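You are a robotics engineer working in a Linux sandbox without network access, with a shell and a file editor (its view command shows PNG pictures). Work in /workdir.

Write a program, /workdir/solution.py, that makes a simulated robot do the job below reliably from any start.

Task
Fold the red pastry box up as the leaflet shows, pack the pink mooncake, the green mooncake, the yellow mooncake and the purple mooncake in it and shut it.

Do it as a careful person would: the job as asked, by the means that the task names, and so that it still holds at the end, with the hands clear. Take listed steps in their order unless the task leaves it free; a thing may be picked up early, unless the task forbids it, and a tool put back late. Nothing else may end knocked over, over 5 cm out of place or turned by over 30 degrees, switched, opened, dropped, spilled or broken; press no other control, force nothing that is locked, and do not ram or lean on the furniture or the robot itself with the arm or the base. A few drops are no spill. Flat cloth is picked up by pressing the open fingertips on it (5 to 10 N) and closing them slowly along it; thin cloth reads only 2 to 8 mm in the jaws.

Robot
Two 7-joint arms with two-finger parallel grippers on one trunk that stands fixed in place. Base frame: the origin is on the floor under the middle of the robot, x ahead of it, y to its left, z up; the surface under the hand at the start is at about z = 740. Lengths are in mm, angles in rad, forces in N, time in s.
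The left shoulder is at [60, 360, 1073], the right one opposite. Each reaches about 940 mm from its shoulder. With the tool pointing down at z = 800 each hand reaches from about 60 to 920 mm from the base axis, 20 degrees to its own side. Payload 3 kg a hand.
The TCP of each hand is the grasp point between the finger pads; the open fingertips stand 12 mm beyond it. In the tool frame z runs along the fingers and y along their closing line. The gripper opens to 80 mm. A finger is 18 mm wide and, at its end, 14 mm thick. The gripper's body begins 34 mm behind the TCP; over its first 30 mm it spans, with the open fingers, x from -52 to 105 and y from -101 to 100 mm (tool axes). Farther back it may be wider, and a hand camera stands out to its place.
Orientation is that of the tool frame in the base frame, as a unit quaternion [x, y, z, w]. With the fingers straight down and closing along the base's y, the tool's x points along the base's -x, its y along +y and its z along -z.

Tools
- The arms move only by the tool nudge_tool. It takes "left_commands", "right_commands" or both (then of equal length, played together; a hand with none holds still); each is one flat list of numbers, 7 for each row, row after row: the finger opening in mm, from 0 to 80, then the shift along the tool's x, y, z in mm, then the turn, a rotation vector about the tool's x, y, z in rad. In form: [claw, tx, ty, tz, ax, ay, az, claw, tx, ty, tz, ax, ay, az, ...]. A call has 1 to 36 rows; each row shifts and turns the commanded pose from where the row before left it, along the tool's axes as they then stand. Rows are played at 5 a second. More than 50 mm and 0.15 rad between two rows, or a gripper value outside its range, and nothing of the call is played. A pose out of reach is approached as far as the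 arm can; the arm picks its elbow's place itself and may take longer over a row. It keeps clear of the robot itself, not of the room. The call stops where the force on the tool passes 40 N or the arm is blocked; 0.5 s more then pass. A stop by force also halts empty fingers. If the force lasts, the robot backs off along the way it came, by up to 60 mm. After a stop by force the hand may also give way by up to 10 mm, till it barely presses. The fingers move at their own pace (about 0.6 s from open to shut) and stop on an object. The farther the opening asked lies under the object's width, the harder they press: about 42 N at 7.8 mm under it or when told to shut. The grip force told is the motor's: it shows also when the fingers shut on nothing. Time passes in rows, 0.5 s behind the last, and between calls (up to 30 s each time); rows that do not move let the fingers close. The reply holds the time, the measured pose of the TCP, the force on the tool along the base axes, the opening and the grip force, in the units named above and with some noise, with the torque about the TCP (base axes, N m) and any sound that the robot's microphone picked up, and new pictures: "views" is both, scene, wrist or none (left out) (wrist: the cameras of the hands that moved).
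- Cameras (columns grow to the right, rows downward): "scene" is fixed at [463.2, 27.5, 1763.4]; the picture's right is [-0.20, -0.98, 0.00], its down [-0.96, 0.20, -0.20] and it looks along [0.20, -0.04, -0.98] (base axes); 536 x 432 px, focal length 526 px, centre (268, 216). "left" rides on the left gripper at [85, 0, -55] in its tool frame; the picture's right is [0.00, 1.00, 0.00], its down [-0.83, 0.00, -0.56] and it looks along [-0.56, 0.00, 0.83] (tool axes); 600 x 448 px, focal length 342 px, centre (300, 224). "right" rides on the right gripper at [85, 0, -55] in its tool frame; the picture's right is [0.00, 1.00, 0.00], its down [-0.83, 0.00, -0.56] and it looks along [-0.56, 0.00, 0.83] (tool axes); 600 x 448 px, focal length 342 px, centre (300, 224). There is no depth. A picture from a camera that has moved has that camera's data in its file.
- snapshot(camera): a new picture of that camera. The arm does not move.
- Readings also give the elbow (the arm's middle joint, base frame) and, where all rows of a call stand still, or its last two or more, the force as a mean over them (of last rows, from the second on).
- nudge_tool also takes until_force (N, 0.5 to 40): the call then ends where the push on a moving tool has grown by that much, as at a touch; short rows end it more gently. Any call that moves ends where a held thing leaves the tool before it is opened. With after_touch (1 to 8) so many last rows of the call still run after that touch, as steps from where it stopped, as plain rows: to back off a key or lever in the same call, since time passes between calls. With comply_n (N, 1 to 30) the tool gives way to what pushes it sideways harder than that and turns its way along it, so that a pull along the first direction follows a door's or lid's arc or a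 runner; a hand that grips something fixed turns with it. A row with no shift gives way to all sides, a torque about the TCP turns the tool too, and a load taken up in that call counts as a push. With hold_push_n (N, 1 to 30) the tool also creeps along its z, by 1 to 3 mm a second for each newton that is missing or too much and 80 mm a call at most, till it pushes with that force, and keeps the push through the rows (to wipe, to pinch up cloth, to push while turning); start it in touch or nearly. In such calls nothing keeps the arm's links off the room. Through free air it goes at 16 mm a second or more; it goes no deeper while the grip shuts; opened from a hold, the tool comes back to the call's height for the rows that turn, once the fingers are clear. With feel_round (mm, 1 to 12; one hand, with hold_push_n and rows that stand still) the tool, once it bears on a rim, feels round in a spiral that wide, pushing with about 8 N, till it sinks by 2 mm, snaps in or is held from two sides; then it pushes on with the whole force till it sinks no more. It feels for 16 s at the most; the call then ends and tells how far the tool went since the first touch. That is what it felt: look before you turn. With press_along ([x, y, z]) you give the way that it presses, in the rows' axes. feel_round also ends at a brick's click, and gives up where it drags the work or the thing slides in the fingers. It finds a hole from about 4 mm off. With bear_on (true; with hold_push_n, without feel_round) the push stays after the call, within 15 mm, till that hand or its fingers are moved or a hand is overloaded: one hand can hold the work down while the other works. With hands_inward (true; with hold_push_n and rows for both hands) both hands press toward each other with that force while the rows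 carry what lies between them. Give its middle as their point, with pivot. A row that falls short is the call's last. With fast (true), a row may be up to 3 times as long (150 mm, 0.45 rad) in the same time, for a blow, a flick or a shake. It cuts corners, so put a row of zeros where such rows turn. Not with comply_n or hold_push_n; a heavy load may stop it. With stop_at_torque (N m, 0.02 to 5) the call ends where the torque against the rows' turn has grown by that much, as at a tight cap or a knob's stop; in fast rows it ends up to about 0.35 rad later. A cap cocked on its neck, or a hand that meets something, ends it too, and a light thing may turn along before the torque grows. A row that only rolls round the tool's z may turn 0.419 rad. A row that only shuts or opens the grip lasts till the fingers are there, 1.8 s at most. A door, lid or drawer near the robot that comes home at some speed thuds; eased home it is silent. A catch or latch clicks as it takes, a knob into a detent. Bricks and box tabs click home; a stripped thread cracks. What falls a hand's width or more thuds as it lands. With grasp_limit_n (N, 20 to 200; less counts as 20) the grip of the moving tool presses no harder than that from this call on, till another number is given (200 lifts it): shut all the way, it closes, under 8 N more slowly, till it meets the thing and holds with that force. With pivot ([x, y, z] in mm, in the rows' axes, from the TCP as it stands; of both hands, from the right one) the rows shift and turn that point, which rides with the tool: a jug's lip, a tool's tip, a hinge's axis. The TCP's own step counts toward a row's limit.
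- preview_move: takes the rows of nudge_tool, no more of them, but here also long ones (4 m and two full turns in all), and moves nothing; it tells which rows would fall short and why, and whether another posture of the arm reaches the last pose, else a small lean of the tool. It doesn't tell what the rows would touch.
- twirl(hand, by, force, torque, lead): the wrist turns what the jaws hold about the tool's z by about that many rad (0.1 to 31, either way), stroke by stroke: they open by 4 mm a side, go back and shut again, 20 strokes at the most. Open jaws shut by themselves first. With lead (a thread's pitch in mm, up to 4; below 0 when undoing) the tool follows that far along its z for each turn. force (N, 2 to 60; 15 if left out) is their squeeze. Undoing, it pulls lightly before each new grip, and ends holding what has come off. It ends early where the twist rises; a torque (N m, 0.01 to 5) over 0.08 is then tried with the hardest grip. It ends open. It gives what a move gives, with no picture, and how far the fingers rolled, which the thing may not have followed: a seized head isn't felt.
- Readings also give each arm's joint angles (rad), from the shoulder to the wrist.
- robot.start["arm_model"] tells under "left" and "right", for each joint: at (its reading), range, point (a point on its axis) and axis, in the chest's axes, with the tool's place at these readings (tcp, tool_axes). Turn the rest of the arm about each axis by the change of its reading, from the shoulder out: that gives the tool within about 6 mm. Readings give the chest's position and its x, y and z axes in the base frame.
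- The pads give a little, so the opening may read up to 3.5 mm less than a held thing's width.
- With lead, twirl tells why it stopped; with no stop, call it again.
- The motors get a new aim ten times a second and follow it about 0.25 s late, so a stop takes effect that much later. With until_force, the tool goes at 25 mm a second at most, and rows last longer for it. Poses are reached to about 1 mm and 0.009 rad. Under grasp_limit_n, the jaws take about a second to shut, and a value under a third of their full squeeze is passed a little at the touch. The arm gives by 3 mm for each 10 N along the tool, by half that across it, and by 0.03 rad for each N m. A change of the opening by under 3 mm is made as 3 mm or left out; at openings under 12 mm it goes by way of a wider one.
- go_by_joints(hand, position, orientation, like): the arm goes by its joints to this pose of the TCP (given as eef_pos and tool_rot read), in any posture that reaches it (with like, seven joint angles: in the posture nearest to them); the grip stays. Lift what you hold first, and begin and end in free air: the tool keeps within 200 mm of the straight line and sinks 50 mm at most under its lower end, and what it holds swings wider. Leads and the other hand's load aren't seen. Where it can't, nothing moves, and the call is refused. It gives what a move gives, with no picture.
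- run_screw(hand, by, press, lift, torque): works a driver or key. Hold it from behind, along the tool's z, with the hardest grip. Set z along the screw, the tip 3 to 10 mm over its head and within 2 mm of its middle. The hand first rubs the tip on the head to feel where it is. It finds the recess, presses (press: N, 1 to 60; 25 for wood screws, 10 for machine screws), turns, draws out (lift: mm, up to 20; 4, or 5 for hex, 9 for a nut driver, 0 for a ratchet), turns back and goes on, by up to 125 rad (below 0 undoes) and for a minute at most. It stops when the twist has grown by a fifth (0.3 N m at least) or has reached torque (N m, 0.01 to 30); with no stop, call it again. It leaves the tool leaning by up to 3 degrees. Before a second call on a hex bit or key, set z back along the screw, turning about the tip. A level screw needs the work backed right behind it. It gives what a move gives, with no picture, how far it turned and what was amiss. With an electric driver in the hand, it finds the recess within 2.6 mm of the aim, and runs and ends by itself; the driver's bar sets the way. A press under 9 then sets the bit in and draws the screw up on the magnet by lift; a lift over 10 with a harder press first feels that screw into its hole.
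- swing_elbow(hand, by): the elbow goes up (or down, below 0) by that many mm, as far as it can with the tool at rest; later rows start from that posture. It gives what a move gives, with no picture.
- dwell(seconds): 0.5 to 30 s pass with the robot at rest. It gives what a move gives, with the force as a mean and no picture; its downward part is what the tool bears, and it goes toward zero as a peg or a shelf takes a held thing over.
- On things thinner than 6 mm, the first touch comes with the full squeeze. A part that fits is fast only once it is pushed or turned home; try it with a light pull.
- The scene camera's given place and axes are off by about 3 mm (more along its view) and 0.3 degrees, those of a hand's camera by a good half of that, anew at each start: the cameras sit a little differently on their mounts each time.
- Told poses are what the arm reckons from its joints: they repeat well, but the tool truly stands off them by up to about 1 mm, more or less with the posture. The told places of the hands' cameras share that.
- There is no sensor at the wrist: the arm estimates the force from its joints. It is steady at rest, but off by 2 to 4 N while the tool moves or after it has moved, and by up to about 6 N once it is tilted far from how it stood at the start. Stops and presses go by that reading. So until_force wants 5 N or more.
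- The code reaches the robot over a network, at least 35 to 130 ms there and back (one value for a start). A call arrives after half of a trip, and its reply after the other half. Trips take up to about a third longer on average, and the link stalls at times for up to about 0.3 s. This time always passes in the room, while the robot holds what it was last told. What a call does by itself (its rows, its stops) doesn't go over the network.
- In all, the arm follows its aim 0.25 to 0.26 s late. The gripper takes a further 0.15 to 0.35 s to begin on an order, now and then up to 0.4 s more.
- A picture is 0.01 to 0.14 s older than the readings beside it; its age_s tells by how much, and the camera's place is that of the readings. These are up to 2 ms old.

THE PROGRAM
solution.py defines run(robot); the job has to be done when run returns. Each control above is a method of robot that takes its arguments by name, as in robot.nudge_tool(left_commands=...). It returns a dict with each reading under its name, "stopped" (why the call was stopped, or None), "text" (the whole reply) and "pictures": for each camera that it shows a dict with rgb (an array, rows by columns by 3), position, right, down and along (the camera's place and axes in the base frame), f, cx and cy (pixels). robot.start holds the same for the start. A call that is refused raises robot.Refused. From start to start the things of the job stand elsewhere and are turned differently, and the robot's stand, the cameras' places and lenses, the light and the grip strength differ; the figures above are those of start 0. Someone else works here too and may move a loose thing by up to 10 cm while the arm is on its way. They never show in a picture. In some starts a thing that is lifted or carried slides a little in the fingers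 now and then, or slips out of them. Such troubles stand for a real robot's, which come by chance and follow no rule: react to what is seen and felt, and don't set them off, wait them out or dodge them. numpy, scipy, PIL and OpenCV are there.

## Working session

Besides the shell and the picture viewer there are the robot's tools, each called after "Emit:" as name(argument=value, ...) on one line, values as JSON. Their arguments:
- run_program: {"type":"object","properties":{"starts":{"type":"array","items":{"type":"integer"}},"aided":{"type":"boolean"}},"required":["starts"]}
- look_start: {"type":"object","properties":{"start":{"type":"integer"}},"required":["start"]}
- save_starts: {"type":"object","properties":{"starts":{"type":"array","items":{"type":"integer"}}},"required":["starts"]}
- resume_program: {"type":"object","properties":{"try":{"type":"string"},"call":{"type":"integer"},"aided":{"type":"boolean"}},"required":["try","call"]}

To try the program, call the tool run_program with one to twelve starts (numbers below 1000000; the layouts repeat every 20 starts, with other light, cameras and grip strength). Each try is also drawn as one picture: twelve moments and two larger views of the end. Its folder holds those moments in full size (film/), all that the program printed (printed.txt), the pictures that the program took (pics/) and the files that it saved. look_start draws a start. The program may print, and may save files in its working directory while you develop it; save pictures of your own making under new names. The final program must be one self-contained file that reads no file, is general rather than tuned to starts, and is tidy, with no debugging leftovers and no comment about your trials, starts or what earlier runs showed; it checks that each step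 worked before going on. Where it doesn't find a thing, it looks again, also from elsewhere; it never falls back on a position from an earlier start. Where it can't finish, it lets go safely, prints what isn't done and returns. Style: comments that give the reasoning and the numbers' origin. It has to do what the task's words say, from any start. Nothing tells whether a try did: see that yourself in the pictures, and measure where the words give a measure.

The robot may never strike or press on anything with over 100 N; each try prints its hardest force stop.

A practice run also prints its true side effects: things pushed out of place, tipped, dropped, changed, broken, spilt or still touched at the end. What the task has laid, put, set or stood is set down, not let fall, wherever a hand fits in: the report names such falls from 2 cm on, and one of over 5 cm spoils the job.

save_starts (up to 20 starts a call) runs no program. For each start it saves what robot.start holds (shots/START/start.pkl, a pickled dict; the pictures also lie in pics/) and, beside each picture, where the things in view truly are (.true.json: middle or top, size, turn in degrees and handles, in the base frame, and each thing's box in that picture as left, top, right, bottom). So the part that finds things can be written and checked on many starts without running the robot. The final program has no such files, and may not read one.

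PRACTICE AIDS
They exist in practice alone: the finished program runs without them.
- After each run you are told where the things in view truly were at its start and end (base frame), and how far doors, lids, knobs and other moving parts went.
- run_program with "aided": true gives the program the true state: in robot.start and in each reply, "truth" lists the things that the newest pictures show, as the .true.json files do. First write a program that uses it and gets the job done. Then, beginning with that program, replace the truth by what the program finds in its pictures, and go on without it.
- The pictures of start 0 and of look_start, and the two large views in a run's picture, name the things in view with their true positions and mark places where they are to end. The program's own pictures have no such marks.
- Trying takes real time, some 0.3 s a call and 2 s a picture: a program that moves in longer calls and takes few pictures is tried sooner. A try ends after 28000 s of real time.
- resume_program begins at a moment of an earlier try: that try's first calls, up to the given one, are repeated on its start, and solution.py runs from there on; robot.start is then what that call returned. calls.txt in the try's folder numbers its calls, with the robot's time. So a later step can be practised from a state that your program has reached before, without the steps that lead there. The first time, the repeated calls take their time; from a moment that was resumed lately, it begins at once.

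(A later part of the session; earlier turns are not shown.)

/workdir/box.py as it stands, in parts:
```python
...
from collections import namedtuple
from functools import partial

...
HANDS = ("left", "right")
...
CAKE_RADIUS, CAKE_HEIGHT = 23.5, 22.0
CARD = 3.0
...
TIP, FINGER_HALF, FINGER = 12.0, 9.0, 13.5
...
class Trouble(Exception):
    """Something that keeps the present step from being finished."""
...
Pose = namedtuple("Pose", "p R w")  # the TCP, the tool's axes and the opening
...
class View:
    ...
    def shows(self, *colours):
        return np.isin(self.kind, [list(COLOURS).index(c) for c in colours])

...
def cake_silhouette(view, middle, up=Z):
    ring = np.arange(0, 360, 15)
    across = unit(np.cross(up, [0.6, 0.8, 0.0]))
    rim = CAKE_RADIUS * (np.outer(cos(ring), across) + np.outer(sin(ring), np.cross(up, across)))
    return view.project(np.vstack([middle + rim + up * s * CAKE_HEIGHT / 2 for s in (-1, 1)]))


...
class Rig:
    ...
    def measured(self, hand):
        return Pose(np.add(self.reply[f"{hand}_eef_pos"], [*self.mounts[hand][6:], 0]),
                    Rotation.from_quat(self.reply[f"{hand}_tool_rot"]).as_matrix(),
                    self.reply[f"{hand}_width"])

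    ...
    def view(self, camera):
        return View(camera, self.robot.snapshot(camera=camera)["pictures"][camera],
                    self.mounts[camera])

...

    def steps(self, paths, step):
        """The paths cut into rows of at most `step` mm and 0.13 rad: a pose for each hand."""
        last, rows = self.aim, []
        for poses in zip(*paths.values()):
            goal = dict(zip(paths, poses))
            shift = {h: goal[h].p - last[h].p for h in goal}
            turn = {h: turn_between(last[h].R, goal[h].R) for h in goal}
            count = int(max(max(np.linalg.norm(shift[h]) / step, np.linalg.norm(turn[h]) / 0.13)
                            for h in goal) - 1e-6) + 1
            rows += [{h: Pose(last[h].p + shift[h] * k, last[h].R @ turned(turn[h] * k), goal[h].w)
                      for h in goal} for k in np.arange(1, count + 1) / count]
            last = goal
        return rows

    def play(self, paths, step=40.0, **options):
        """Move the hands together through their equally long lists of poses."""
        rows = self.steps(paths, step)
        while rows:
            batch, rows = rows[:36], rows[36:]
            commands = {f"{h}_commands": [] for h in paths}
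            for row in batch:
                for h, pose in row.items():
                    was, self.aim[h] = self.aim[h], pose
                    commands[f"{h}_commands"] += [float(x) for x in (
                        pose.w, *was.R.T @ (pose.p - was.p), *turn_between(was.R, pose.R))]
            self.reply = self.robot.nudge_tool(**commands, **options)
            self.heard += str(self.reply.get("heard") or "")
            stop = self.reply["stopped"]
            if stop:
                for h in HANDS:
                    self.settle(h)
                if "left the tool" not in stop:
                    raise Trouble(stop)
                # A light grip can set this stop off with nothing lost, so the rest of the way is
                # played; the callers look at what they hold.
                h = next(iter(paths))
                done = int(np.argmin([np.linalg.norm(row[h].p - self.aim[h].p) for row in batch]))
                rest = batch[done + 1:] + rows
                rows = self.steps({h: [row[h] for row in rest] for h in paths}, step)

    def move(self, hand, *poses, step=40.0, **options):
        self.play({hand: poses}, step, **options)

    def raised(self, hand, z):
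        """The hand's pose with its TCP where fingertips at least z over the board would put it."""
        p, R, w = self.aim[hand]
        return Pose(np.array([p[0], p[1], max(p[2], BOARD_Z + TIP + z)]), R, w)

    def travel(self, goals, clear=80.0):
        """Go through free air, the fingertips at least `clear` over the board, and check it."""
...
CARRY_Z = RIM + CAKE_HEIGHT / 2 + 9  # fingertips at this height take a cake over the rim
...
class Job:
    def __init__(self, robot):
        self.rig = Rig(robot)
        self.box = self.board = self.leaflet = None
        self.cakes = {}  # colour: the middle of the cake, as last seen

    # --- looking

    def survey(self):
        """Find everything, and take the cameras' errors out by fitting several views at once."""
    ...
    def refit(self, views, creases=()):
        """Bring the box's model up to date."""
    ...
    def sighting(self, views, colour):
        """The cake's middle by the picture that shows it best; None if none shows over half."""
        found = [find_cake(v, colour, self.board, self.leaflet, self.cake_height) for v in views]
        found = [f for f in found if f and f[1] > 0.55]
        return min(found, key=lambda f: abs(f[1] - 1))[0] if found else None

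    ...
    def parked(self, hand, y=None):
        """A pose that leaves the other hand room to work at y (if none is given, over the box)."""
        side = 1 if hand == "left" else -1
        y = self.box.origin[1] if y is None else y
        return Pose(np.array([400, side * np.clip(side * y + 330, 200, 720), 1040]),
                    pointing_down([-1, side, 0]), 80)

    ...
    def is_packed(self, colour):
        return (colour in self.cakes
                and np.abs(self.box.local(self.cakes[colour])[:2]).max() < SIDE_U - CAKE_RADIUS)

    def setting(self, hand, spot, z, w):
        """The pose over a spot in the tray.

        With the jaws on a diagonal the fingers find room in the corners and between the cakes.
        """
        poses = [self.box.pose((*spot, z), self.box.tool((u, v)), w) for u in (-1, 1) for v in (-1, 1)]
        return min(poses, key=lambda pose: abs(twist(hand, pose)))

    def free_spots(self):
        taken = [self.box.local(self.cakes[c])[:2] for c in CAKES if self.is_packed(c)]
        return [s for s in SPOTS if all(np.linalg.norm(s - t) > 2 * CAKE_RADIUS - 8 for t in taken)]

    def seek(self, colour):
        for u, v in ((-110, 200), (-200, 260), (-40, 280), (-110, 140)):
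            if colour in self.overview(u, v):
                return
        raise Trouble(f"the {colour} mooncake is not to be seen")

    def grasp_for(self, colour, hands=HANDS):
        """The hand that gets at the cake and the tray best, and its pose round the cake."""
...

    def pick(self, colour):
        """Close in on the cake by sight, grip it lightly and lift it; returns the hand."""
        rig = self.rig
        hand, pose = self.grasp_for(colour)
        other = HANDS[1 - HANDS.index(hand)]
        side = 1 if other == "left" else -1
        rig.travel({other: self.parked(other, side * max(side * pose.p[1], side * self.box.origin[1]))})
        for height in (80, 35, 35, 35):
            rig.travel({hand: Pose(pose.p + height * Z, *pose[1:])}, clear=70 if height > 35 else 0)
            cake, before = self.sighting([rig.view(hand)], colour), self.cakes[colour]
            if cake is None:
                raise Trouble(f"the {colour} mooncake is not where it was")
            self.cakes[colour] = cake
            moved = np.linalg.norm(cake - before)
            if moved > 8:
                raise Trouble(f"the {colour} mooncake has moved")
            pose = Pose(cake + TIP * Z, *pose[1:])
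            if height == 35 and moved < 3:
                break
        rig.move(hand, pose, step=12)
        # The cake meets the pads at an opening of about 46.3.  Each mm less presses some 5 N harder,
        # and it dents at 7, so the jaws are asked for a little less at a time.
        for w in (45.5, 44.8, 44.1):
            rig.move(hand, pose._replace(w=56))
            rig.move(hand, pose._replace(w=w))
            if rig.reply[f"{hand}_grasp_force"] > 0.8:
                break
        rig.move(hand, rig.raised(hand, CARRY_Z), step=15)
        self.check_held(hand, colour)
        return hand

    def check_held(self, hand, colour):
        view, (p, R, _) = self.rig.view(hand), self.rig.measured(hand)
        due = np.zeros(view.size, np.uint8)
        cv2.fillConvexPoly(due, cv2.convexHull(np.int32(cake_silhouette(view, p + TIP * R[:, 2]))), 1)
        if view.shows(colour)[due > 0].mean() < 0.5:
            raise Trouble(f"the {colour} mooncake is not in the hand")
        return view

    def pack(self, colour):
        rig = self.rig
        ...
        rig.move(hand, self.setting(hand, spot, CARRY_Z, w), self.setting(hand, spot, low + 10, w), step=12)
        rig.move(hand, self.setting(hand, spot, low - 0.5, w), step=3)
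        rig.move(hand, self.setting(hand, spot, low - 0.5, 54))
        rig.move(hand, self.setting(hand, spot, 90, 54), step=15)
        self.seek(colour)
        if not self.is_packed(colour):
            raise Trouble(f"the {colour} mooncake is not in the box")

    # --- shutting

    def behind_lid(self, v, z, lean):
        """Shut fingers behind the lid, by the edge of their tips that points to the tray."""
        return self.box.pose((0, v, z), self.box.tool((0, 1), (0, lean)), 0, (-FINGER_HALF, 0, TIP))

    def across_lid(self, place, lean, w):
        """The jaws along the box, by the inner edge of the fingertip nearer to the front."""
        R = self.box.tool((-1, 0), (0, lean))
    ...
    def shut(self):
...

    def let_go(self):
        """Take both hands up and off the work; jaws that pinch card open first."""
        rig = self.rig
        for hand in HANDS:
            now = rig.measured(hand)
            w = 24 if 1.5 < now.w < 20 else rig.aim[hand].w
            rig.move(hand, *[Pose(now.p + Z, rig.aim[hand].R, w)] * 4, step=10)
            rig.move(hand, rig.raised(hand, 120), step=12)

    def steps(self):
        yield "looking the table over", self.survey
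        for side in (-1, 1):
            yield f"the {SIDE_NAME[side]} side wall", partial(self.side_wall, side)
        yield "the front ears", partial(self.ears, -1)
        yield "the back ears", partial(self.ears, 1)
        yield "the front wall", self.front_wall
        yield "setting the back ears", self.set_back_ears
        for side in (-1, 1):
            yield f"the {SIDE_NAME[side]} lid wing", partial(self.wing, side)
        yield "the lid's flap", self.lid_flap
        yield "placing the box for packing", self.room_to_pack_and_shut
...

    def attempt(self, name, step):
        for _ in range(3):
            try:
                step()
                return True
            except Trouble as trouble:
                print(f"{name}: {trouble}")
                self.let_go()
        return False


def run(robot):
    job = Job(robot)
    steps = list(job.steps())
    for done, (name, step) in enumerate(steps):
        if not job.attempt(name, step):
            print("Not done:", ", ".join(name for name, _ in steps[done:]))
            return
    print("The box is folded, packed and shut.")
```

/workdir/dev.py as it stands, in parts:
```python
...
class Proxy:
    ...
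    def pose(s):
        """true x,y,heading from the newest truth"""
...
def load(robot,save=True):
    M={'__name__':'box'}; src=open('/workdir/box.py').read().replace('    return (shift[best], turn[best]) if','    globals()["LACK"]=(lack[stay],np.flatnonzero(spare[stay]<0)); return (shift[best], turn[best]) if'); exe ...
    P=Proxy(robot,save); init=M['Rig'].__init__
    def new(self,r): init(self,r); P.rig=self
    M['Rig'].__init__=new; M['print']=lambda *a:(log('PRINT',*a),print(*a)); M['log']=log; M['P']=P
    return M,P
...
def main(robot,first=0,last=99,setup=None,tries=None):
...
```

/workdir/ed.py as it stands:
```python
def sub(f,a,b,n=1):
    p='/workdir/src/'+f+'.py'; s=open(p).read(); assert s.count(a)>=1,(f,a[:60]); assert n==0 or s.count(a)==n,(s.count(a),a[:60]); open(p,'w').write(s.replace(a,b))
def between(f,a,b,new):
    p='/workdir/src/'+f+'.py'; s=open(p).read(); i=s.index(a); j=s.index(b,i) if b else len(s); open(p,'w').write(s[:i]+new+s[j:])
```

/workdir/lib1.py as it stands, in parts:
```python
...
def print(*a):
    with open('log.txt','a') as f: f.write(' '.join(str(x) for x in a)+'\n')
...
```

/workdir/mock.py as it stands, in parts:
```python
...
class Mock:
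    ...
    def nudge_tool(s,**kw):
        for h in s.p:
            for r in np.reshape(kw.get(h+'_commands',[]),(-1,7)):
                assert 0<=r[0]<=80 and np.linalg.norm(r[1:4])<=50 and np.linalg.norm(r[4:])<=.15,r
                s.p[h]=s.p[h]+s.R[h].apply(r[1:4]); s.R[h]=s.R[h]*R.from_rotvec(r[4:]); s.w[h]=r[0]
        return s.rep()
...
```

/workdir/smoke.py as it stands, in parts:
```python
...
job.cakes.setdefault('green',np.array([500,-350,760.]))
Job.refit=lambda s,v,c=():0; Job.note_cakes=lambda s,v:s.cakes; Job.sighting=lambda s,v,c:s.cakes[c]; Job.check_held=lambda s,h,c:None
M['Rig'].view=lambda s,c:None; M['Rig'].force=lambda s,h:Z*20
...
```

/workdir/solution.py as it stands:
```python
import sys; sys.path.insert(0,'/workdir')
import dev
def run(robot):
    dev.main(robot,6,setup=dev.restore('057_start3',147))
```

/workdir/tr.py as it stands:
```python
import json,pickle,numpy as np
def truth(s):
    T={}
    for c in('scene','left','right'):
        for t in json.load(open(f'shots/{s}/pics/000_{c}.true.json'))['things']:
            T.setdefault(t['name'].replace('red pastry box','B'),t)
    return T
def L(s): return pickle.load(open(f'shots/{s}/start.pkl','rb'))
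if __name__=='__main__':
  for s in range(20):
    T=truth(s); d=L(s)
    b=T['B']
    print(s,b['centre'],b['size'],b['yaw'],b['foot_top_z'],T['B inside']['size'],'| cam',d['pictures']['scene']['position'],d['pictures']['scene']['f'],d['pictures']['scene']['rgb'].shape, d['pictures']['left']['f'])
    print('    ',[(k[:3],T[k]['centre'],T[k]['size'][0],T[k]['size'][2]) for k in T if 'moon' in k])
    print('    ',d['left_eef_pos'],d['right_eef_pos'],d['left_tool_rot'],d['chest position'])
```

View /workdir/runs/058_start3/film.png

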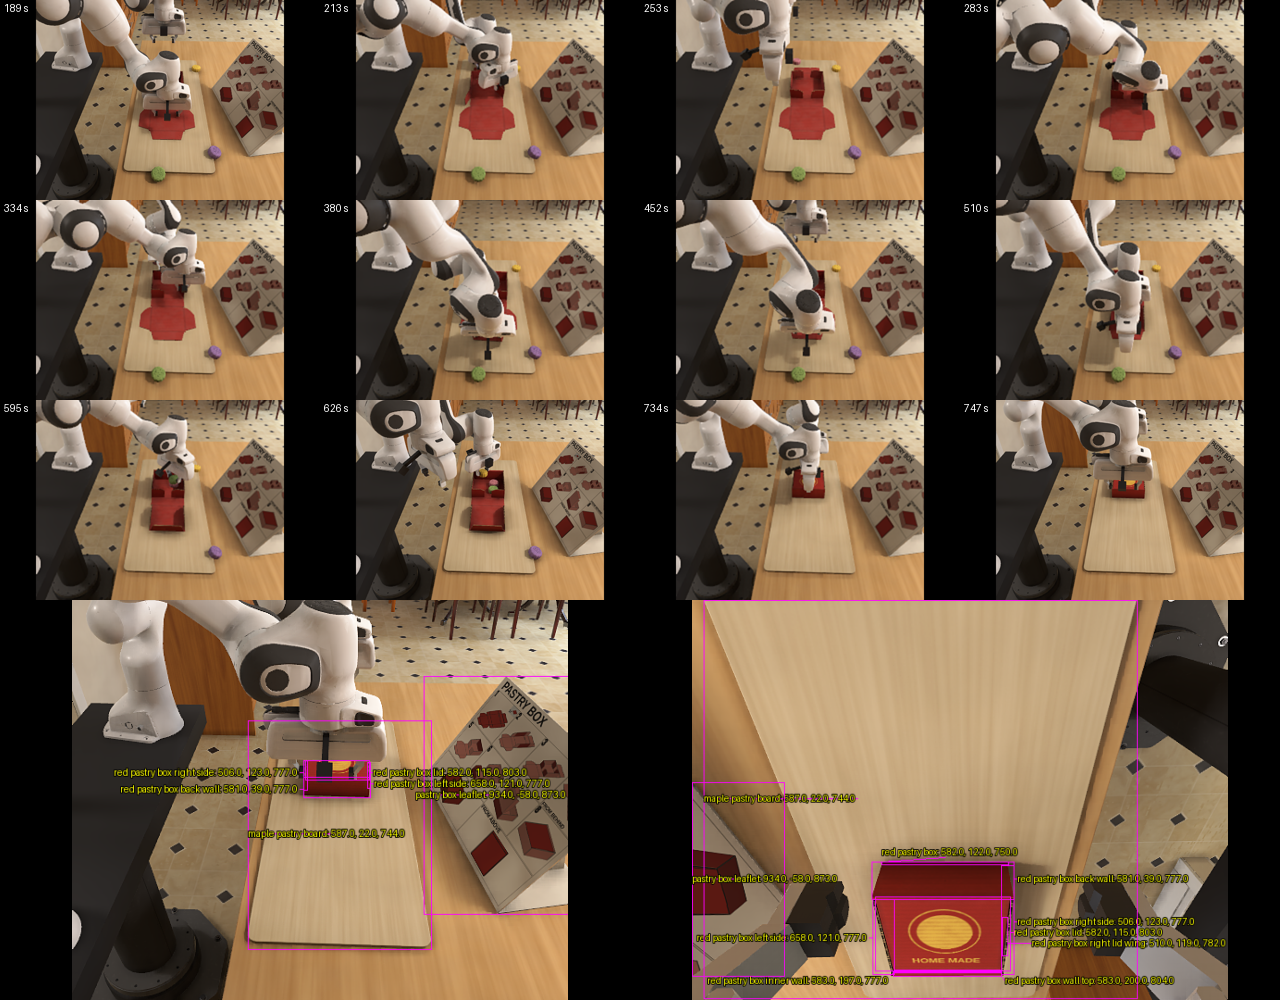

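```bash
cd /workdir && grep -l "w4[0-9]\.[0-9]" runs/0[3-5]*/log.txt runs/0[3-5]*/printed.txt 2>/dev/null; for r in 051 052 053 054 055; do for d in runs/${r}_*; do echo $d; cat $d/log.txt $d/printed.txt 2>/dev/null | grep -E "w ?=?4[0-9]\.|grip|ask" | cut -c1-130 | head -14; done; done | head -120
```

```text
runs/039_start3/log.txt
runs/040_start3/log.txt
runs/045_start3/log.txt
runs/046_start3/log.txt
runs/047_start3/log.txt
runs/049_start3/log.txt
runs/050_start3/log.txt
runs/051_start3/log.txt
runs/052_start16/log.txt
runs/052_start3/log.txt
runs/052_start9/log.txt
runs/056_start3/log.txt
runs/057_start3/log.txt
runs/058_start3/log.txt
runs/051_start3
w49 t=5 l e0,0,0 F0,0,0 w48.9,0.1 | 
up t=7 l e0,1,0 F0,1,-2 w48.9,0.1 | 
w48 t=10 l e0,0,0 F0,1,0 w48.1,0.0 | 
up t=12 l e0,1,0 F0,0,-2 w48.1,0.0 | 
w47 t=16 l e0,1,1 F1,0,0 w47.0,0.1 | 
up t=18 l e0,0,0 F0,1,-1 w47.0,0.0 | 
w46.5 t=21 l e0,1,0 F1,1,-1 w46.4,1.2 | 
up t=23 l e0,1,0 F0,1,-2 w46.4,0.9 | 
w46 t=31 l e0,0,0 F0,0,0 w46.4,0.1 | 
up t=33 l e0,0,0 F1,0,-2 w46.4,0.0 | 
w45.5 t=36 l e0,1,0 F1,0,0 w45.9,1.3 | 
up t=38 l e0,0,0 F2,0,-3 w45.9,1.4 | 
w45 t=41 l e0,0,0 F1,0,-1 w45.6,1.3 | 
up t=43 l e0,0,0 F0,2,-2 w45.6,1.9 | 
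runs/052_start16
pink w46 dt1.1 46.4/1.9 46.4/2.0 46.4/1.5 dw 46.4/1.5 up 46.4/1.8
pink w45.5 dt1.1 45.8/1.7 45.8/1.5 45.8/1.9 dw 45.8/1.9 up 45.8/1.8
pink w45 dt1.1 45.3/2.1 45.3/2.3 45.3/2.2 dw 45.3/2.3 up 45.3/2.8
 t=26 l e1,0,0 F0,0,1 w44.3,5.5 STOP stopped in row 1 (left hand): the held thing left the tool; the commanded pose is now the mea
pink w45 dt1.2 44.3/5.5 44.3/5.3 44.3/5.7 dw 44.3/4.8 up 44.3/5.0
pink w44.5 dt1.2 45.0/2.8 45.0/3.1 45.0/2.4 dw 45.0/3.5 up 45.0/2.7
pink w44.5 dt1.0 44.8/3.8 44.8/3.2 44.8/3.4 dw 44.8/3.8 up 44.8/3.2
pink w44 dt1.2 44.7/4.1 44.7/3.8 44.7/3.7 dw 44.7/3.6 up 44.7/4.0
pink w44 dt1.0 44.5/4.1 44.5/4.2 44.5/4.3 dw 44.5/4.0 up 44.5/4.5
 t=59 l e0,0,0 F1,0,1 w44.1,4.5 STOP stopped in row 1 (left hand): the held thing left the tool; the commanded pose is now the mea
pink w43.5 dt1.6 44.1/4.5 44.3/5.0 44.3/5.1 dw 44.3/4.8 up 44.3/4.9
pink w43 dt1.6 39.7/27.5 42.5/0.1 42.5/0.1 dw 42.5/0.1 up 42.5/0.0
pink w43 dt1.0 42.5/0.1 42.5/0.0 42.5/0.0 dw 42.5/0.0 up 42.5/0.1
runs/052_start3
pink w46 dt0.9 46.4/1.4 46.4/1.3 46.4/1.0 dw 46.4/0.9 up 46.4/1.0
pink w45.5 dt0.9 45.9/1.1 45.9/1.2 45.9/1.6 dw 45.9/1.4 up 45.9/1.2
pink w45 dt1.2 45.9/1.7 45.6/1.5 45.6/1.1 dw 45.6/1.5 up 45.6/0.8
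pink w45 dt1.1 45.6/1.8 45.6/2.0 45.6/1.2 dw 45.6/1.3 up 45.6/1.9
pink w44.5 dt1.0 45.6/2.6 45.6/1.7 45.6/2.1 dw 45.6/2.1 up 45.6/1.6
pink w44.5 dt1.0 45.6/1.8 45.6/2.1 45.6/2.2 dw 45.6/2.3 up 45.6/1.1
pink w44 dt1.3 44.8/3.9 44.8/3.6 44.8/4.5 dw 44.8/3.4 up 44.8/3.5
pink w44 dt1.1 45.1/2.4 45.1/2.7 45.1/2.8 dw 45.1/3.0 up 45.1/3.0
pink w43.5 dt1.2 44.8/3.5 44.8/3.2 44.8/3.8 dw 44.8/3.9 up 44.8/3.7
pink w43 dt1.1 44.6/5.2 44.3/5.2 44.3/4.7 dw 44.3/5.3 up 44.3/4.8
pink w43 dt1.4 44.3/5.4 44.3/5.0 44.3/5.5 dw 44.3/6.1 up 44.3/5.4
runs/052_start9
pink w46 dt1.0 44.8/5.2 44.8/5.1 44.8/5.3 dw 44.8/5.1 up 44.8/5.8
 t=14 l e0,0,0 F0,0,2 w44.8,5.6 STOP stopped in row 1 (left hand): the held thing left the tool; the commanded pose is now the mea
pink w45.5 dt1.3 44.8/5.6 44.8/5.5 44.8/5.6 dw 44.8/5.2 up 44.8/5.2
pink w45 dt1.1 45.6/3.2 45.6/3.3 45.6/3.4 dw 45.6/3.1 up 45.6/3.5
pink w45 dt1.0 45.4/3.1 45.4/3.6 45.4/3.2 dw 45.4/3.6 up 45.4/3.8
pink w44.5 dt1.1 45.2/3.7 45.2/3.8 45.2/4.1 dw 45.2/4.2 up 45.2/4.2
pink w44.5 dt1.0 45.2/4.4 45.2/3.9 45.2/4.3 dw 45.2/4.4 up 45.2/4.0
pink w44 dt1.3 44.6/6.7 44.6/6.7 44.6/6.1 dw 44.6/5.7 up 44.6/6.6
pink w44 dt1.2 44.8/4.8 44.8/5.2 44.8/5.9 dw 44.8/5.9 up 44.8/5.6
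 t=61 l e0,0,0 F0,0,3 w44.0,5.0 STOP stopped in row 1 (left hand): the held thing left the tool; the commanded pose is now the mea
pink w43.5 dt1.6 44.0/5.0 44.6/6.2 44.6/6.7 dw 44.6/6.2 up 44.6/6.7
pink w43 dt1.1 44.2/7.6 44.2/7.4 44.2/7.7 dw 44.2/7.8 up 44.2/7.6
pink w43 dt1.8 39.0/24.9 43.2/0.0 43.4/0.8 dw 43.4/0.7 up 43.4/0.7
runs/053_start16
runs/053_start9
runs/054_start0
runs/054_start1
runs/054_start11
runs/054_start12
runs/054_start13
runs/054_start14
runs/054_start18
runs/054_start19
runs/054_start2
runs/054_start4
runs/054_start5
runs/054_start6
runs/055_start5
```

```bash
cd /workdir && cat runs/052_start3/solution.py | head -60; for r in 039 040 045 046 047 049 050; do echo $r; grep -E "w4[0-9]\.[0-9]" runs/${r}_start3/log.txt | cut -c1-120 | head -5; done; cat runs/058_start3/calls.txt | sed -n 268,276p;  cat runs/058_start3/calls.txt | sed -n 293,298p
```

```text
import sys
sys.path.insert(0,'/workdir')
from job import *
def run(robot):
    g=Rig(robot); g.goon=1; g.snap(); h='left'; R=frame(-Z,(-1,0,0))
    g.go(h,(np.array([480,360,1050.]),R,70)); g.snap(h)
    name=min([k for k in g.T if 'moon' in k and 'goal' not in k and g.T[k]['tilt']<3],key=lambda k:-g.T[k]['centre'][1])
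    c=np.array(g.T[name]['centre'])
    P=lambda z,w:(np.array([c[0],c[1],749+12+z]),R,w)
    g.go(h,P(120,70)); g.snap(h); c=np.array(g.T[name]['centre']); g.go(h,P(50,70)); g.snap(h); c=np.array(g.T[name]['centre'])
    g.go(h,P(11,62),step=15)
    rd=lambda:'%.1f/%.1f'%(g.last[h+'_width'],g.last[h+'_grasp_force'])
    for w in (46,45.5,45,45,44.5,44.5,44,44,43.5,43,43):
        t=g.last['t']; g.go(h,P(11,w)); o=[f'{name[:4]} w{w}','dt%.1f'%(g.last['t']-t),rd()]
        for i in range(2): g.go(h,P(11,w)); o.append(rd())
        g.read(robot.dwell(seconds=.5)); o.append('dw '+rd())
        g.go(h,P(19,w),step=4); o.append('up '+rd())
        g.go(h,P(11,w),step=4); g.go(h,P(11,56)); print(*o)
    g.go(h,P(60,70)); g.snap(h)
039
straddle t=312 r e0,0,-1 F2,1,1 w40.0,0.1 (l d[1.  1.2 5.3] F[-0.4  1.8 15.3]) | 
off t=322 r e-1,-1,-1 F1,-1,1 w40.0,0.1 (l d[1.1 1.4 4.7] F[ 0.3  2.2 11.3]) | lBE=96
straddle t=324 r e0,0,-1 F0,0,3 w40.0,0.0 (l d[1.  1.4 4.7] F[-0.3  2.2 12.5]) | 
off t=333 r e-1,1,0 F0,0,1 w40.5,0.2 (l d[0.6 0.8 1.1] F[-0.1  4.4  5.3]) | rBE=82 box=545,128,750,173,t0
040
straddle t=312 r e-1,0,-2 F2,1,1 w47.0,0.1 (l d[1.  1.2 5.3] F[-0.6  1.8 15.8]) | 
off t=321 r e-1,0,-1 F1,1,1 w47.2,0.1 (l d[0.9 1.1 5. ] F[-0.5  1.7 13.8]) | lBE=94
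straddle t=323 r e-1,0,-2 F0,-1,2 w47.2,0.0 (l d[0.9 1.1 4.9] F[-0.2  1.3 14.2]) | 
off t=333 r e-1,0,-1 F0,0,2 w47.5,0.0 (l d[1.3 1.2 4.9] F[-0.1  1.1 11.5]) | rBE=94
045
open t=312 r e1,-1,0 F0,0,2 w40.0,0.1 | rW=52 rBE=80 lBE=81 LID=9 BW=4 box=548,109,751,180,t0
off t=314 r e0,0,-1 F0,-1,1 w40.0,0.0 | 
046
straddle t=302 r e0,0,0 F2,-2,1 w47.0,0.1 | 
off t=311 r e-1,0,1 F0,-2,1 w47.2,0.0 | lBE=93
straddle t=313 r e0,0,0 F-1,0,1 w47.2,0.0 | 
off t=322 r e-1,1,0 F2,0,0 w47.5,0.1 | rBE=93
open t=336 r e0,0,1 F1,1,2 w40.0,0.0 | rW=52 BW=14 box=549,110,750,180,t0
047
straddle t=307 r e-1,0,1 F2,1,0 w47.0,0.1 | 
off t=317 r e-1,0,1 F1,-2,-1 w47.5,0.0 | lBE=93
straddle t=319 r e0,1,0 F2,0,0 w47.5,0.1 | 
off t=328 r e-1,1,0 F0,-1,1 w47.5,0.0 | rBE=93
049
straddle t=307 r e-1,0,1 F0,0,1 w47.0,0.1 | 
off t=316 r e-1,0,1 F0,1,1 w47.2,0.2 | lBE=94
straddle t=319 r e1,1,1 F0,-1,3 w47.2,0.0 | 
off t=328 r e0,0,0 F1,2,1 w47.8,0.0 | rBE=93
050
straddle t=307 r e0,0,0 F1,1,1 w47.0,0.1 | 
off t=317 r e0,0,0 F2,0,2 w47.5,0.1 | lBE=93
straddle t=319 r e0,0,0 F1,0,1 w47.5,0.0 | 
off t=328 r e0,0,1 F1,0,0 w47.5,0.1 | rBE=92
268 552.9 s snapshot
269 554.8 s nudge_tool
270 554.8 s snapshot
271 556.1 s nudge_tool
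272 557.3 s nudge_tool
273 558.4 s nudge_tool
274 560.0 s nudge_tool
275 560.0 s snapshot
276 563.8 s nudge_tool
293 585.5 s snapshot
294 586.8 s nudge_tool
295 587.8 s nudge_tool
296 589.0 s nudge_tool
297 590.5 s nudge_tool
298 590.6 s snapshot
```

```bash
cd /workdir && python3 - <<'E'
from tr import *
T=truth(3)
for k in T:
    if 'moon' in k: print(T[k])
E
cat > solution.py <<'E'
import sys; sys.path.insert(0,'/workdir')
import dev,numpy as np
def run(robot):
    M,P=dev.load(robot,False); Job=M['Job']; job=Job(P); job.survey(); rig=job.rig; Z=M['Z']; Pose=M['Pose']; rng=np.random.default_rng(0)
    for colour in M['CAKES']:
        job.seek(colour); hand,pose=job.grasp_for(colour)
        other=M['HANDS'][1-M['HANDS'].index(hand)]
        rig.travel({other:job.parked(other)})
        for h in (80,35):
            rig.travel({hand:Pose(pose.p+h*Z,*pose[1:])},clear=70 if h>35 else 0)
            c=job.sighting([rig.view(hand)],colour); pose=Pose(c+12*Z,*pose[1:]); print(colour,hand,'err',np.round(c-P.T[colour+' mooncake']['centre'],1))
        rig.move(hand,pose,step=12)
        def rd(): return '%.1f/%.1f%s'%(rig.reply[hand+'_width'],rig.reply[hand+'_grasp_force'],'S' if rig.reply['stopped'] else '')
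        for mode in 'DCBA':
            o=[]
            for k in range(4):
                q=pose._replace(p=pose.p+pose.R[:,1]*(k%2-.5)*2)
                rig.move(hand,q._replace(w=56)); rig.move(hand,q._replace(w=56))
                if mode=='A': rig.move(hand,q._replace(w=45.5))
                if mode=='B': rig.move(hand,*[Pose(q.p+Z*.3*(i%2),q.R,45.5) for i in range(1,7)])
                if mode in 'CD':
                    rig.move(hand,q._replace(w=49.5)); rig.move(hand,q._replace(w=45.5 if mode=='C' else 46.2))
                a=rd(); rig.move(hand,Pose(q.p+Z*.5,q.R,rig.aim[hand].w)); o.append(a+'>'+rd())
            print(mode,*o)
        rig.move(hand,pose); rig.move(hand,rig.raised(hand,80))
E
```

```text
{'name': 'pink mooncake', 'centre': [513.0, 362.0, 760.0], 'size': [47.0, 47.0, 22.0], 'yaw': 149.0, 'tilt': 0, 'foot_top_z': [749.0, 771.0], 'box': [263, 126, 269, 140]}
{'name': 'green mooncake', 'centre': [546.0, -371.0, 757.0], 'size': [47.0, 47.0, 22.0], 'yaw': -61.0, 'tilt': 15, 'foot_top_z': [738.0, 776.0], 'box': [249, 359, 280, 393]}
{'name': 'yellow mooncake', 'centre': [737.0, 293.0, 760.0], 'size': [47.0, 47.0, 22.0], 'yaw': -5.0, 'tilt': 0, 'foot_top_z': [749.0, 771.0], 'box': [336, 140, 356, 156]}
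{'name': 'purple mooncake', 'centre': [748.0, -278.0, 759.0], 'size': [47.0, 47.0, 22.0], 'yaw': -95.0, 'tilt': 22, 'foot_top_z': [739.0, 779.0], 'box': [370, 314, 400, 344]}
```

Emit:
run_program(starts=[3], aided=true)

```text
start 3: the program ran to its end; ended at 396 s after 346 calls; force stops 0; side effects: none; picture: runs/059_start3/film.png
truly, at the start (base frame, mm): red pastry box middle [587.0, 116.0, 750.0], turned 180.0 degrees; pink mooncake middle [513.0, 362.0, 760.0], turned 149.0 degrees; red pastry box inside top [587.0, 114.0, 752.0], turned 180.0 degrees; green mooncake middle [546.0, -371.0, 757.0], turned -61.0 degrees; yellow mooncake middle [737.0, 293.0, 760.0], turned -5.0 degrees; purple mooncake middle [748.0, -278.0, 759.0], turned -95.0 degrees; red pastry box lid flap middle [585.0, -194.0, 750.0], turned to 0.0 degrees (shut 90.0, open 0.0); red pastry box right lid wing middle [493.0, -98.0, 750.0], turned to 0.0 degrees (shut 90.0, open 0.0); red pastry box lid middle [585.0, -95.0, 750.0], turned to 0.0 degrees (shut 90.0, open 0.0); red pastry box left lid wing middle [678.0, -99.0, 750.0], turned to 0.0 degrees (shut 90.0, open 0.0); red pastry box right back ear middle [483.0, 9.0, 750.0], turned to 0.0 degrees (shut 90.0, open 0.0); red pastry box back wall middle [586.0, 8.0, 750.0], turned to -0.0 degrees (shut 90.0, open 0.0); red pastry box right front ear middle [484.0, 224.0, 750.0], turned to -0.0 degrees (shut 90.0, open 0.0); maple pastry board middle [586.0, 22.0, 744.0], turned -90.0 degrees; red pastry box inner wall middle [588.0, 283.0, 750.0], turned to 0.0 degrees (shut 90.0, open 0.0); red pastry box wall top middle [588.0, 254.0, 750.0], turned to 0.0 degrees (shut 90.0, open 0.0)
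truly, at the end (base frame, mm): red pastry box middle [587.0, 116.0, 750.0], turned 180.0 degrees; pink mooncake middle [512.0, 362.0, 760.0], turned 151.0 degrees; red pastry box inside top [587.0, 114.0, 752.0], turned 180.0 degrees; green mooncake middle [546.0, -375.0, 756.0], turned -56.0 degrees; yellow mooncake middle [737.0, 291.0, 760.0], turned -8.0 degrees; purple mooncake middle [755.0, -277.0, 757.0], turned -101.0 degrees; red pastry box lid flap middle [584.0, -194.0, 750.0], turned to 0.0 degrees (shut 90.0, open 0.0); red pastry box left lid wing middle [678.0, -99.0, 750.0], turned to 0.0 degrees (shut 90.0, open 0.0); red pastry box lid middle [585.0, -95.0, 750.0], turned to -0.0 degrees (shut 90.0, open 0.0); pastry box leaflet middle [934.0, -58.0, 873.0], turned -80.0 degrees; red pastry box left back ear middle [689.0, 8.0, 750.0], turned to 0.0 degrees (shut 90.0, open 0.0); red pastry box right lid wing middle [493.0, -98.0, 750.0], turned to 0.0 degrees (shut 90.0, open 0.0); red pastry box back wall middle [586.0, 8.0, 750.0], turned to 0.0 degrees (shut 90.0, open 0.0); maple pastry board middle [586.0, 22.0, 744.0], turned -90.0 degrees; red pastry box right front ear middle [484.0, 224.0, 750.0], turned to 0.0 degrees (shut 90.0, open 0.0); red pastry box inner wall middle [588.0, 284.0, 750.0], turned to 0.0 degrees (shut 90.0, open 0.0)
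truly, parts that move: red pastry box lid flap turns from 90 (shut) to 0 (open) degrees: 0 at the start, 0 to 0 on the way, 0 at the end; red pastry box right lid wing turns from 90 (shut) to 0 (open) degrees: 0 at the start, 0 to 0 on the way, 0 at the end; red pastry box lid turns from 90 (shut) to 0 (open) degrees: 0 at the start, 0 to 0 on the way, -0 at the end; red pastry box left lid wing turns from 90 (shut) to 0 (open) degrees: 0 at the start, 0 to 0 on the way, 0 at the end; red pastry box right back ear turns from 90 (shut) to 0 (open) degrees: 0 at the start, 0 to 0 on the way, 0 at the end; red pastry box back wall turns from 90 (shut) to 0 (open) degrees: -0 at the start, -0 to -0 on the way, 0 at the end; red pastry box right front ear turns from 90 (shut) to 0 (open) degrees: -0 at the start, -0 to -0 on the way, 0 at the end; red pastry box inner wall turns from 90 (shut) to 0 (open) degrees: 0 at the start, 0 to 0 on the way, 0 at the end
pink left err [-1.3  0.   0. ]
pink left err [-1.3  0.   0. ]
D 46.2/0.4>46.2/0.6 46.2/0.1>46.2/0.0 46.2/0.0>46.2/0.0 46.2/0.0>46.2/0.0
C 45.9/1.2>45.9/0.9 44.8/3.6>44.8/3.3 44.8/3.8>44.8/3.9 44.8/3.4>44.8/3.4
B 45.9/1.6>45.9/2.0 45.9/2.4>45.9/1.8 44.8/2.9>44.8/3.6 45.9/1.5>45.9/1.6
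A 45.9/1.3>45.9/1.9 44.8/3.6>44.8/2.9 45.6/0.6>45.9/2.0 44.8/4.4>44.8/3.8
green right err [0.4 1.3 0. ]
green right err [0.7 2.1 0.2]
D 46.4/1.1>46.4/1.1 46.7/0.1>46.7/0.2 46.7/0.0>46.7/0.0 46.7/0.0>46.7/0.0
C 45.9/0.2>46.2/1.2 45.6/1.4>45.6/1.7 44.8/3.4>44.8/2.9 44.8/3.8>44.8/3.8
B 44.8/2.8>44.8/3.6 44.8/3.2>44.8/3.4 45.6/1.6>45.6/1.1 45.9/2.0>45.9/1.1
A 45.1/4.0>44.8/3.6 45.6/0.0>42.4/14.7 44.8/3.7>44.8/3.2 45.9/1.2>45.9/2.0
yellow left err [-1.6  0.4  0. ]
yellow left err [-1.6  0.3  0. ]
D 43.2/14.1>46.7/0.0 46.7/0.1>46.7/0.8 46.4/1.3>46.4/1.1 45.6/3.8>45.6/3.8
C 46.2/1.2>46.2/1.6 46.2/2.4>45.9/1.3 45.9/1.9>45.9/1.6 45.1/18.4>42.9/15.4S
B 42.9/14.3>42.9/15.0 42.9/14.8>42.9/15.3 42.9/14.9>42.9/15.0 42.9/15.1>42.9/14.8
A 42.9/15.7S>42.9/15.5 45.1/18.4>42.9/15.1S 42.9/15.3S>42.9/15.4 45.6/4.2>42.9/15.2S
purple right err [-2.4  1.2 -0.3]
purple right err [-2.9  1.1 -0.1]
D 46.4/0.6>46.4/0.7 46.7/1.0>46.7/0.3 46.7/0.0>46.7/0.2 46.7/0.0>46.7/0.1
C 44.8/4.0>44.8/3.4 45.1/4.2>44.8/3.5 44.8/3.4>44.8/3.1 44.8/4.0>44.8/4.0
B 44.8/3.1>44.8/3.2 44.8/3.3>44.8/3.6 44.8/3.7>44.8/3.4 44.8/2.8>44.8/3.2
A 44.3/17.1>45.9/0.1 44.8/3.4>44.8/3.7 45.9/0.4>45.9/0.8 44.8/2.9>44.8/3.1
```

```bash
cd /workdir && cat > solution.py <<'E'
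import sys; sys.path.insert(0,'/workdir')
import dev,numpy as np
def run(robot):
    M,P=dev.load(robot,False); Job=M['Job']; job=Job(P); job.survey(); rig=job.rig; Z=M['Z']; Pose=M['Pose']; rng=np.random.default_rng(0)
    for colour in M['CAKES']:
        job.seek(colour); hand,pose=job.grasp_for(colour)
        other=M['HANDS'][1-M['HANDS'].index(hand)]
        rig.travel({other:job.parked(other)})
        for h in (80,35):
            rig.travel({hand:Pose(pose.p+h*Z,*pose[1:])},clear=70 if h>35 else 0)
            c=job.sighting([rig.view(hand)],colour); pose=Pose(c+12*Z,*pose[1:])
        print(colour,hand,'err',np.round(c-P.T[colour+' mooncake']['centre'],1))
        rig.move(hand,pose,step=12)
        def rd(): return '%.1f/%.0f%s'%(rig.reply[hand+'_width'],rig.reply[hand+'_grasp_force'],'S' if rig.reply['stopped'] else '')
        O={}
        for k in range(5):
            q=Pose(pose.p,M['turned'](Z*np.radians((k-2)*7))@pose.R,56)
            for ask in (46.2,45.6,45,44.4):
                rig.move(hand,q,q._replace(w=49)); rig.move(hand,q._replace(w=49)); rig.move(hand,q._replace(w=ask))
                a=rd(); rig.move(hand,Pose(q.p+Z*.5,q.R,rig.aim[hand].w)); b=rd()
                O.setdefault(ask,[]).append(a if a==b or abs(float(a[:4])-float(b[:4]))<.4 else a+'>'+b)
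                rig.move(hand,q)
        for ask,o in O.items(): print(ask,*o)
        rig.move(hand,pose); rig.move(hand,rig.raised(hand,80))
E
```

```text
(no output)
```

Emit:
run_program(starts=[9], aided=true)

```text
start 9: the program ran to its end; ended at 501 s after 454 calls; force stops 0; side effects: none; picture: runs/060_start9/film.png
truly, at the start (base frame, mm): red pastry box middle [562.0, 203.0, 750.0], turned -179.0 degrees; pink mooncake middle [457.0, 459.0, 760.0], turned 132.0 degrees; red pastry box inside top [562.0, 201.0, 752.0], turned -179.0 degrees; green mooncake middle [543.0, -248.0, 760.0], turned -122.0 degrees; yellow mooncake middle [664.0, 446.0, 760.0], turned -27.0 degrees; purple mooncake middle [618.0, -170.0, 760.0], turned -161.0 degrees; red pastry box right lid wing middle [471.0, -12.0, 750.0], turned to 0.0 degrees (shut 90.0, open 0.0); red pastry box lid middle [564.0, -8.0, 750.0], turned to 0.0 degrees (shut 90.0, open 0.0); red pastry box lid flap middle [565.0, -106.0, 750.0], turned to 0.0 degrees (shut 90.0, open 0.0); red pastry box right back ear middle [460.0, 95.0, 750.0], turned to 0.0 degrees (shut 90.0, open 0.0); red pastry box right front ear middle [458.0, 310.0, 750.0], turned to -0.0 degrees (shut 90.0, open 0.0); red pastry box back wall middle [563.0, 95.0, 750.0], turned to -0.0 degrees (shut 90.0, open 0.0); red pastry box left lid wing middle [656.0, -11.0, 750.0], turned to 0.0 degrees (shut 90.0, open 0.0); maple pastry board middle [563.0, 109.0, 744.0], turned -89.0 degrees; red pastry box wall top middle [560.0, 341.0, 750.0], turned to -0.0 degrees (shut 90.0, open 0.0); red pastry box right side middle [459.0, 202.0, 750.0], turned to -0.0 degrees (shut 90.0, open 0.0)
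truly, at the end (base frame, mm): red pastry box middle [562.0, 203.0, 750.0], turned -179.0 degrees; pink mooncake middle [456.0, 459.0, 760.0], turned 132.0 degrees; red pastry box inside top [562.0, 201.0, 752.0], turned -179.0 degrees; green mooncake middle [543.0, -247.0, 760.0], turned -122.0 degrees; yellow mooncake middle [664.0, 446.0, 760.0], turned -26.0 degrees; purple mooncake middle [618.0, -170.0, 760.0], turned -161.0 degrees; red pastry box lid flap middle [565.0, -106.0, 750.0], turned to 0.0 degrees (shut 90.0, open 0.0); red pastry box left lid wing middle [656.0, -11.0, 750.0], turned to 0.0 degrees (shut 90.0, open 0.0); red pastry box lid middle [564.0, -8.0, 750.0], turned to -0.0 degrees (shut 90.0, open 0.0); red pastry box right lid wing middle [471.0, -12.0, 750.0], turned to 0.0 degrees (shut 90.0, open 0.0); red pastry box back wall middle [563.0, 95.0, 750.0], turned to 0.0 degrees (shut 90.0, open 0.0); red pastry box left back ear middle [666.0, 97.0, 750.0], turned to 0.0 degrees (shut 90.0, open 0.0); maple pastry board middle [563.0, 109.0, 744.0], turned -89.0 degrees; red pastry box right back ear middle [460.0, 95.0, 750.0], turned to 0.0 degrees (shut 90.0, open 0.0); red pastry box inner wall middle [560.0, 371.0, 750.0], turned to 0.0 degrees (shut 90.0, open 0.0); red pastry box right front ear middle [458.0, 310.0, 750.0], turned to 0.0 degrees (shut 90.0, open 0.0)
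truly, parts that move: red pastry box right lid wing turns from 90 (shut) to 0 (open) degrees: 0 at the start, 0 to 0 on the way, 0 at the end; red pastry box lid turns from 90 (shut) to 0 (open) degrees: 0 at the start, 0 to 0 on the way, -0 at the end; red pastry box lid flap turns from 90 (shut) to 0 (open) degrees: 0 at the start, 0 to 0 on the way, 0 at the end; red pastry box right back ear turns from 90 (shut) to 0 (open) degrees: 0 at the start, 0 to 0 on the way, 0 at the end; red pastry box right front ear turns from 90 (shut) to 0 (open) degrees: -0 at the start, -0 to -0 on the way, 0 at the end; red pastry box back wall turns from 90 (shut) to 0 (open) degrees: -0 at the start, -0 to -0 on the way, 0 at the end; red pastry box left lid wing turns from 90 (shut) to 0 (open) degrees: 0 at the start, 0 to 0 on the way, 0 at the end; red pastry box wall top turns from 90 (shut) to 0 (open) degrees: -0 at the start, -0 to -0 on the way, -0 at the end
pink left err [-1.2  0.2  0. ]
46.2 46.2/1 46.0/3 46.2/2 46.0/2 46.4/0
45.6 45.8/2 46.0/0 45.8/2S 44.8/5 45.6/0
45 45.6/3 44.0/6 45.6/4 40.4/23S>45.2/0 44.4/0
44.4 44.6/6 44.8/3 44.6/6 44.4/1 44.4/0
green right err [-0.7 -0.6  0. ]
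46.2 46.0/1 46.2/1 46.0/2 45.6/0 45.8/0
45.6 45.6/1 45.8/2S 46.0/0 45.6/0 45.8/0
45 45.2/3S 45.6/3 45.2/0 44.8/1 45.0/1
44.4 44.8/3 44.8/6 44.6/1 44.8/0 44.4/2S
yellow left err [-1.6  0.5  0. ]
46.2 46.6/0 46.0/2 46.2/0 46.2/0 45.6/0
45.6 44.8/5 44.8/6 45.2/0 45.2/0 45.6/0
45 45.4/4 45.6/3 45.2/0 45.2/0 44.8/1
44.4 44.6/6S 40.2/25S>44.2/1 44.2/0 44.6/1 43.2/6
purple right err [ 0.1 -0.8  0. ]
46.2 46.2/1 45.8/0 46.2/0 46.4/0 46.4/0
45.6 45.8/2 45.2/0 45.2/0 45.4/0 45.6/0
45 45.6/4 45.2/0 45.2/0 45.4/0 44.4/0
44.4 44.8/6 44.2/0 44.4/0 44.4/1 44.4/0
```

```bash
cd /workdir && cat > /tmp/e.py <<'E'
import sys; sys.path.insert(0,'/workdir')
from ed import *
sub('e_job','''        self.cakes = {}  # colour: the middle of the cake, as last seen
''','''        self.cakes = {}  # colour: the middle of the cake, as last seen
        self.carrier = self.taken_at = None  # the hand that holds a cake, and where it took it
''')
between('f_pack','    def pick(','    # --- shutting','''    def pick(self, colour):
        """Close in on the cake by sight, grip it lightly and lift it."""
        rig = self.rig
        hand, pose = self.grasp_for(colour)
        other = HANDS[1 - HANDS.index(hand)]
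        side = 1 if other == "left" else -1
        rig.travel({other: self.parked(other, side * max(side * pose.p[1], side * self.box.origin[1]))})
        for height in (80, 35, 35, 35):
            rig.travel({hand: Pose(pose.p + height * Z, *pose[1:])}, clear=70 if height > 35 else 0)
            cake, before = self.sighting([rig.view(hand)], colour), self.cakes[colour]
            if cake is None:
                raise Trouble(f"the {colour} mooncake is not where it was")
            self.cakes[colour] = cake
            moved = np.linalg.norm(cake - before)
            if moved > 8:
                raise Trouble(f"the {colour} mooncake has moved")
            pose = Pose(cake + TIP * Z, *pose[1:])
            if height == 35 and moved < 3:
                break
        rig.move(hand, pose, step=4, until_force=7)
        # The cake meets the pads at an opening of about 46.4, each mm less presses 3 to 4 N harder,
        # and it dents at 7.  The jaws overshoot least after a short stroke, so each one starts at 49.
        for w in (45.7, 45.2, 44.6, 44.0):
            rig.move(hand, pose._replace(w=49))
            rig.move(hand, pose._replace(w=w))
            if rig.reply[f"{hand}_grasp_force"] > 1.0:
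                break
        self.carrier, self.taken_at = hand, pose
        # A first short lift, from which a cake that slips out takes no harm.
        for lifted in (Pose(pose.p + 10 * Z, pose.R, w), rig.raised(hand, CARRY_Z)):
            rig.move(hand, lifted, step=15)
            self.check_held(colour)

    def check_held(self, colour):
        """See that the cake fills its place between the fingers; returns the picture."""
        rig, hand = self.rig, self.carrier
        view, (p, R, _) = rig.view(hand), rig.measured(hand)
        due = np.zeros(view.size, np.uint8)
        cv2.fillConvexPoly(due, cv2.convexHull(np.int32(cake_silhouette(view, p + TIP * R[:, 2]))), 1)
        if view.shows(colour)[due > 0].mean() < 0.4:
            self.carrier = None
            raise Trouble(f"the {colour} mooncake is not in the hand")
        return view

    def set_down(self, pose):
        """Lower the cake to this pose, let it go and rise."""
        rig, hand = self.rig, self.carrier
        p, R, w = pose._replace(w=rig.aim[hand].w)
        rig.move(hand, Pose(p + (rig.aim[hand].p - p) * Z, R, w), Pose(p + 10 * Z, R, w), step=12)
        rig.move(hand, Pose(p - 0.5 * Z, R, w), step=3)
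        rig.move(hand, Pose(p - 0.5 * Z, R, pose.w))
        self.carrier = None
        rig.move(hand, rig.raised(hand, 90), step=15)

    def pack(self, colour):
        rig = self.rig
        if not self.carrier:
            self.seek(colour)
            if self.is_packed(colour):
                return
            self.pick(colour)
        hand, spots = self.carrier, self.free_spots()
        if not spots:
            raise Trouble("the tray has no free place")
        # Each hand fills its own end of the tray first.
        spot = min(spots, key=lambda s: s[1] * (-1 if hand == self.box.rear else 1) - s[0] / 10)
        rig.travel({hand: self.setting(hand, spot, CARRY_Z, rig.aim[hand].w)}, clear=CARRY_Z)
        self.refit([self.check_held(colour), rig.view("scene")])
        self.set_down(self.setting(hand, spot, CARD + CAKE_HEIGHT / 2, 54))
        self.seek(colour)
        if not self.is_packed(colour):
            raise Trouble(f"the {colour} mooncake is not in the box")

''')
between('f_pack','    def let_go(','    def steps(','''    def let_go(self):
        """Take both hands up and off the work.  Jaws that pinch card open first; a cake stays held."""
        rig = self.rig
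        for hand in HANDS:
            now = rig.measured(hand)
            w = 24 if 1.5 < now.w < 20 else rig.aim[hand].w
            rig.move(hand, *[Pose(now.p + Z, rig.aim[hand].R, w)] * 4, step=10)
            rig.move(hand, rig.raised(hand, CARRY_Z if hand == self.carrier else 120), step=12)

    def give_up(self):
        """Put a cake that is still held back where it was taken, and clear the hands."""
        with suppress(Trouble):
            if self.carrier:
                p, R, _ = self.taken_at
                self.rig.travel({self.carrier: Pose(p + 70 * Z, R, self.rig.aim[self.carrier].w)})
                self.set_down(self.taken_at)
        with suppress(Trouble):
            self.rig.travel({h: self.parked(h) for h in HANDS}, clear=120)

''')
between('f_pack','    def attempt(',None,'''    def attempt(self, name, step):
        """Do a step; after a mishap it starts again, with a fresh look at how things stand."""
        for _ in range(4):
            try:
                step()
                return True
            except Trouble as trouble:
                print(f"{name}: {trouble}")
                with suppress(Trouble):
                    self.let_go()
        return False


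def run(robot):
    job = Job(robot)
    steps = list(job.steps())
    for done, (name, step) in enumerate(steps):
        if not job.attempt(name, step):
            job.give_up()
            print("Not done:", ", ".join(name for name, _ in steps[done:]))
            return
    print("The box is folded, packed and shut.")
''')
sub('a_model','from functools import partial','from contextlib import suppress\nfrom functools import partial')
sub('c_rig','''            self.reply = self.robot.nudge_tool(**commands, **options)
''','''            try:
                self.reply = self.robot.nudge_tool(**commands, **options)
            except self.robot.Refused as refusal:
                self.aim = before
                raise Trouble(str(refusal)) from refusal
''')
sub('c_rig','''            commands = {f"{h}_commands": [] for h in paths}
''','''            before, commands = dict(self.aim), {f"{h}_commands": [] for h in paths}
''')
sub('e_job','''        y = self.box.origin[1] if y is None else y
''','''        if y is None:
            y = self.box.origin[1] if self.box else 0
''')
E
python3 /tmp/e.py && ./mk && sed -i 's/Job.check_held=lambda s,h,c:None/Job.check_held=lambda s,c:None/' smoke.py && python3 smoke.py 9 | tail; cat > solution.py <<'E'
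import sys; sys.path.insert(0,'/workdir')
import dev
def run(robot):
    dev.main(robot)
E
```

```text
9 295 2:-8,0,0 7:-8,-40,0 10:-52,20,0
```

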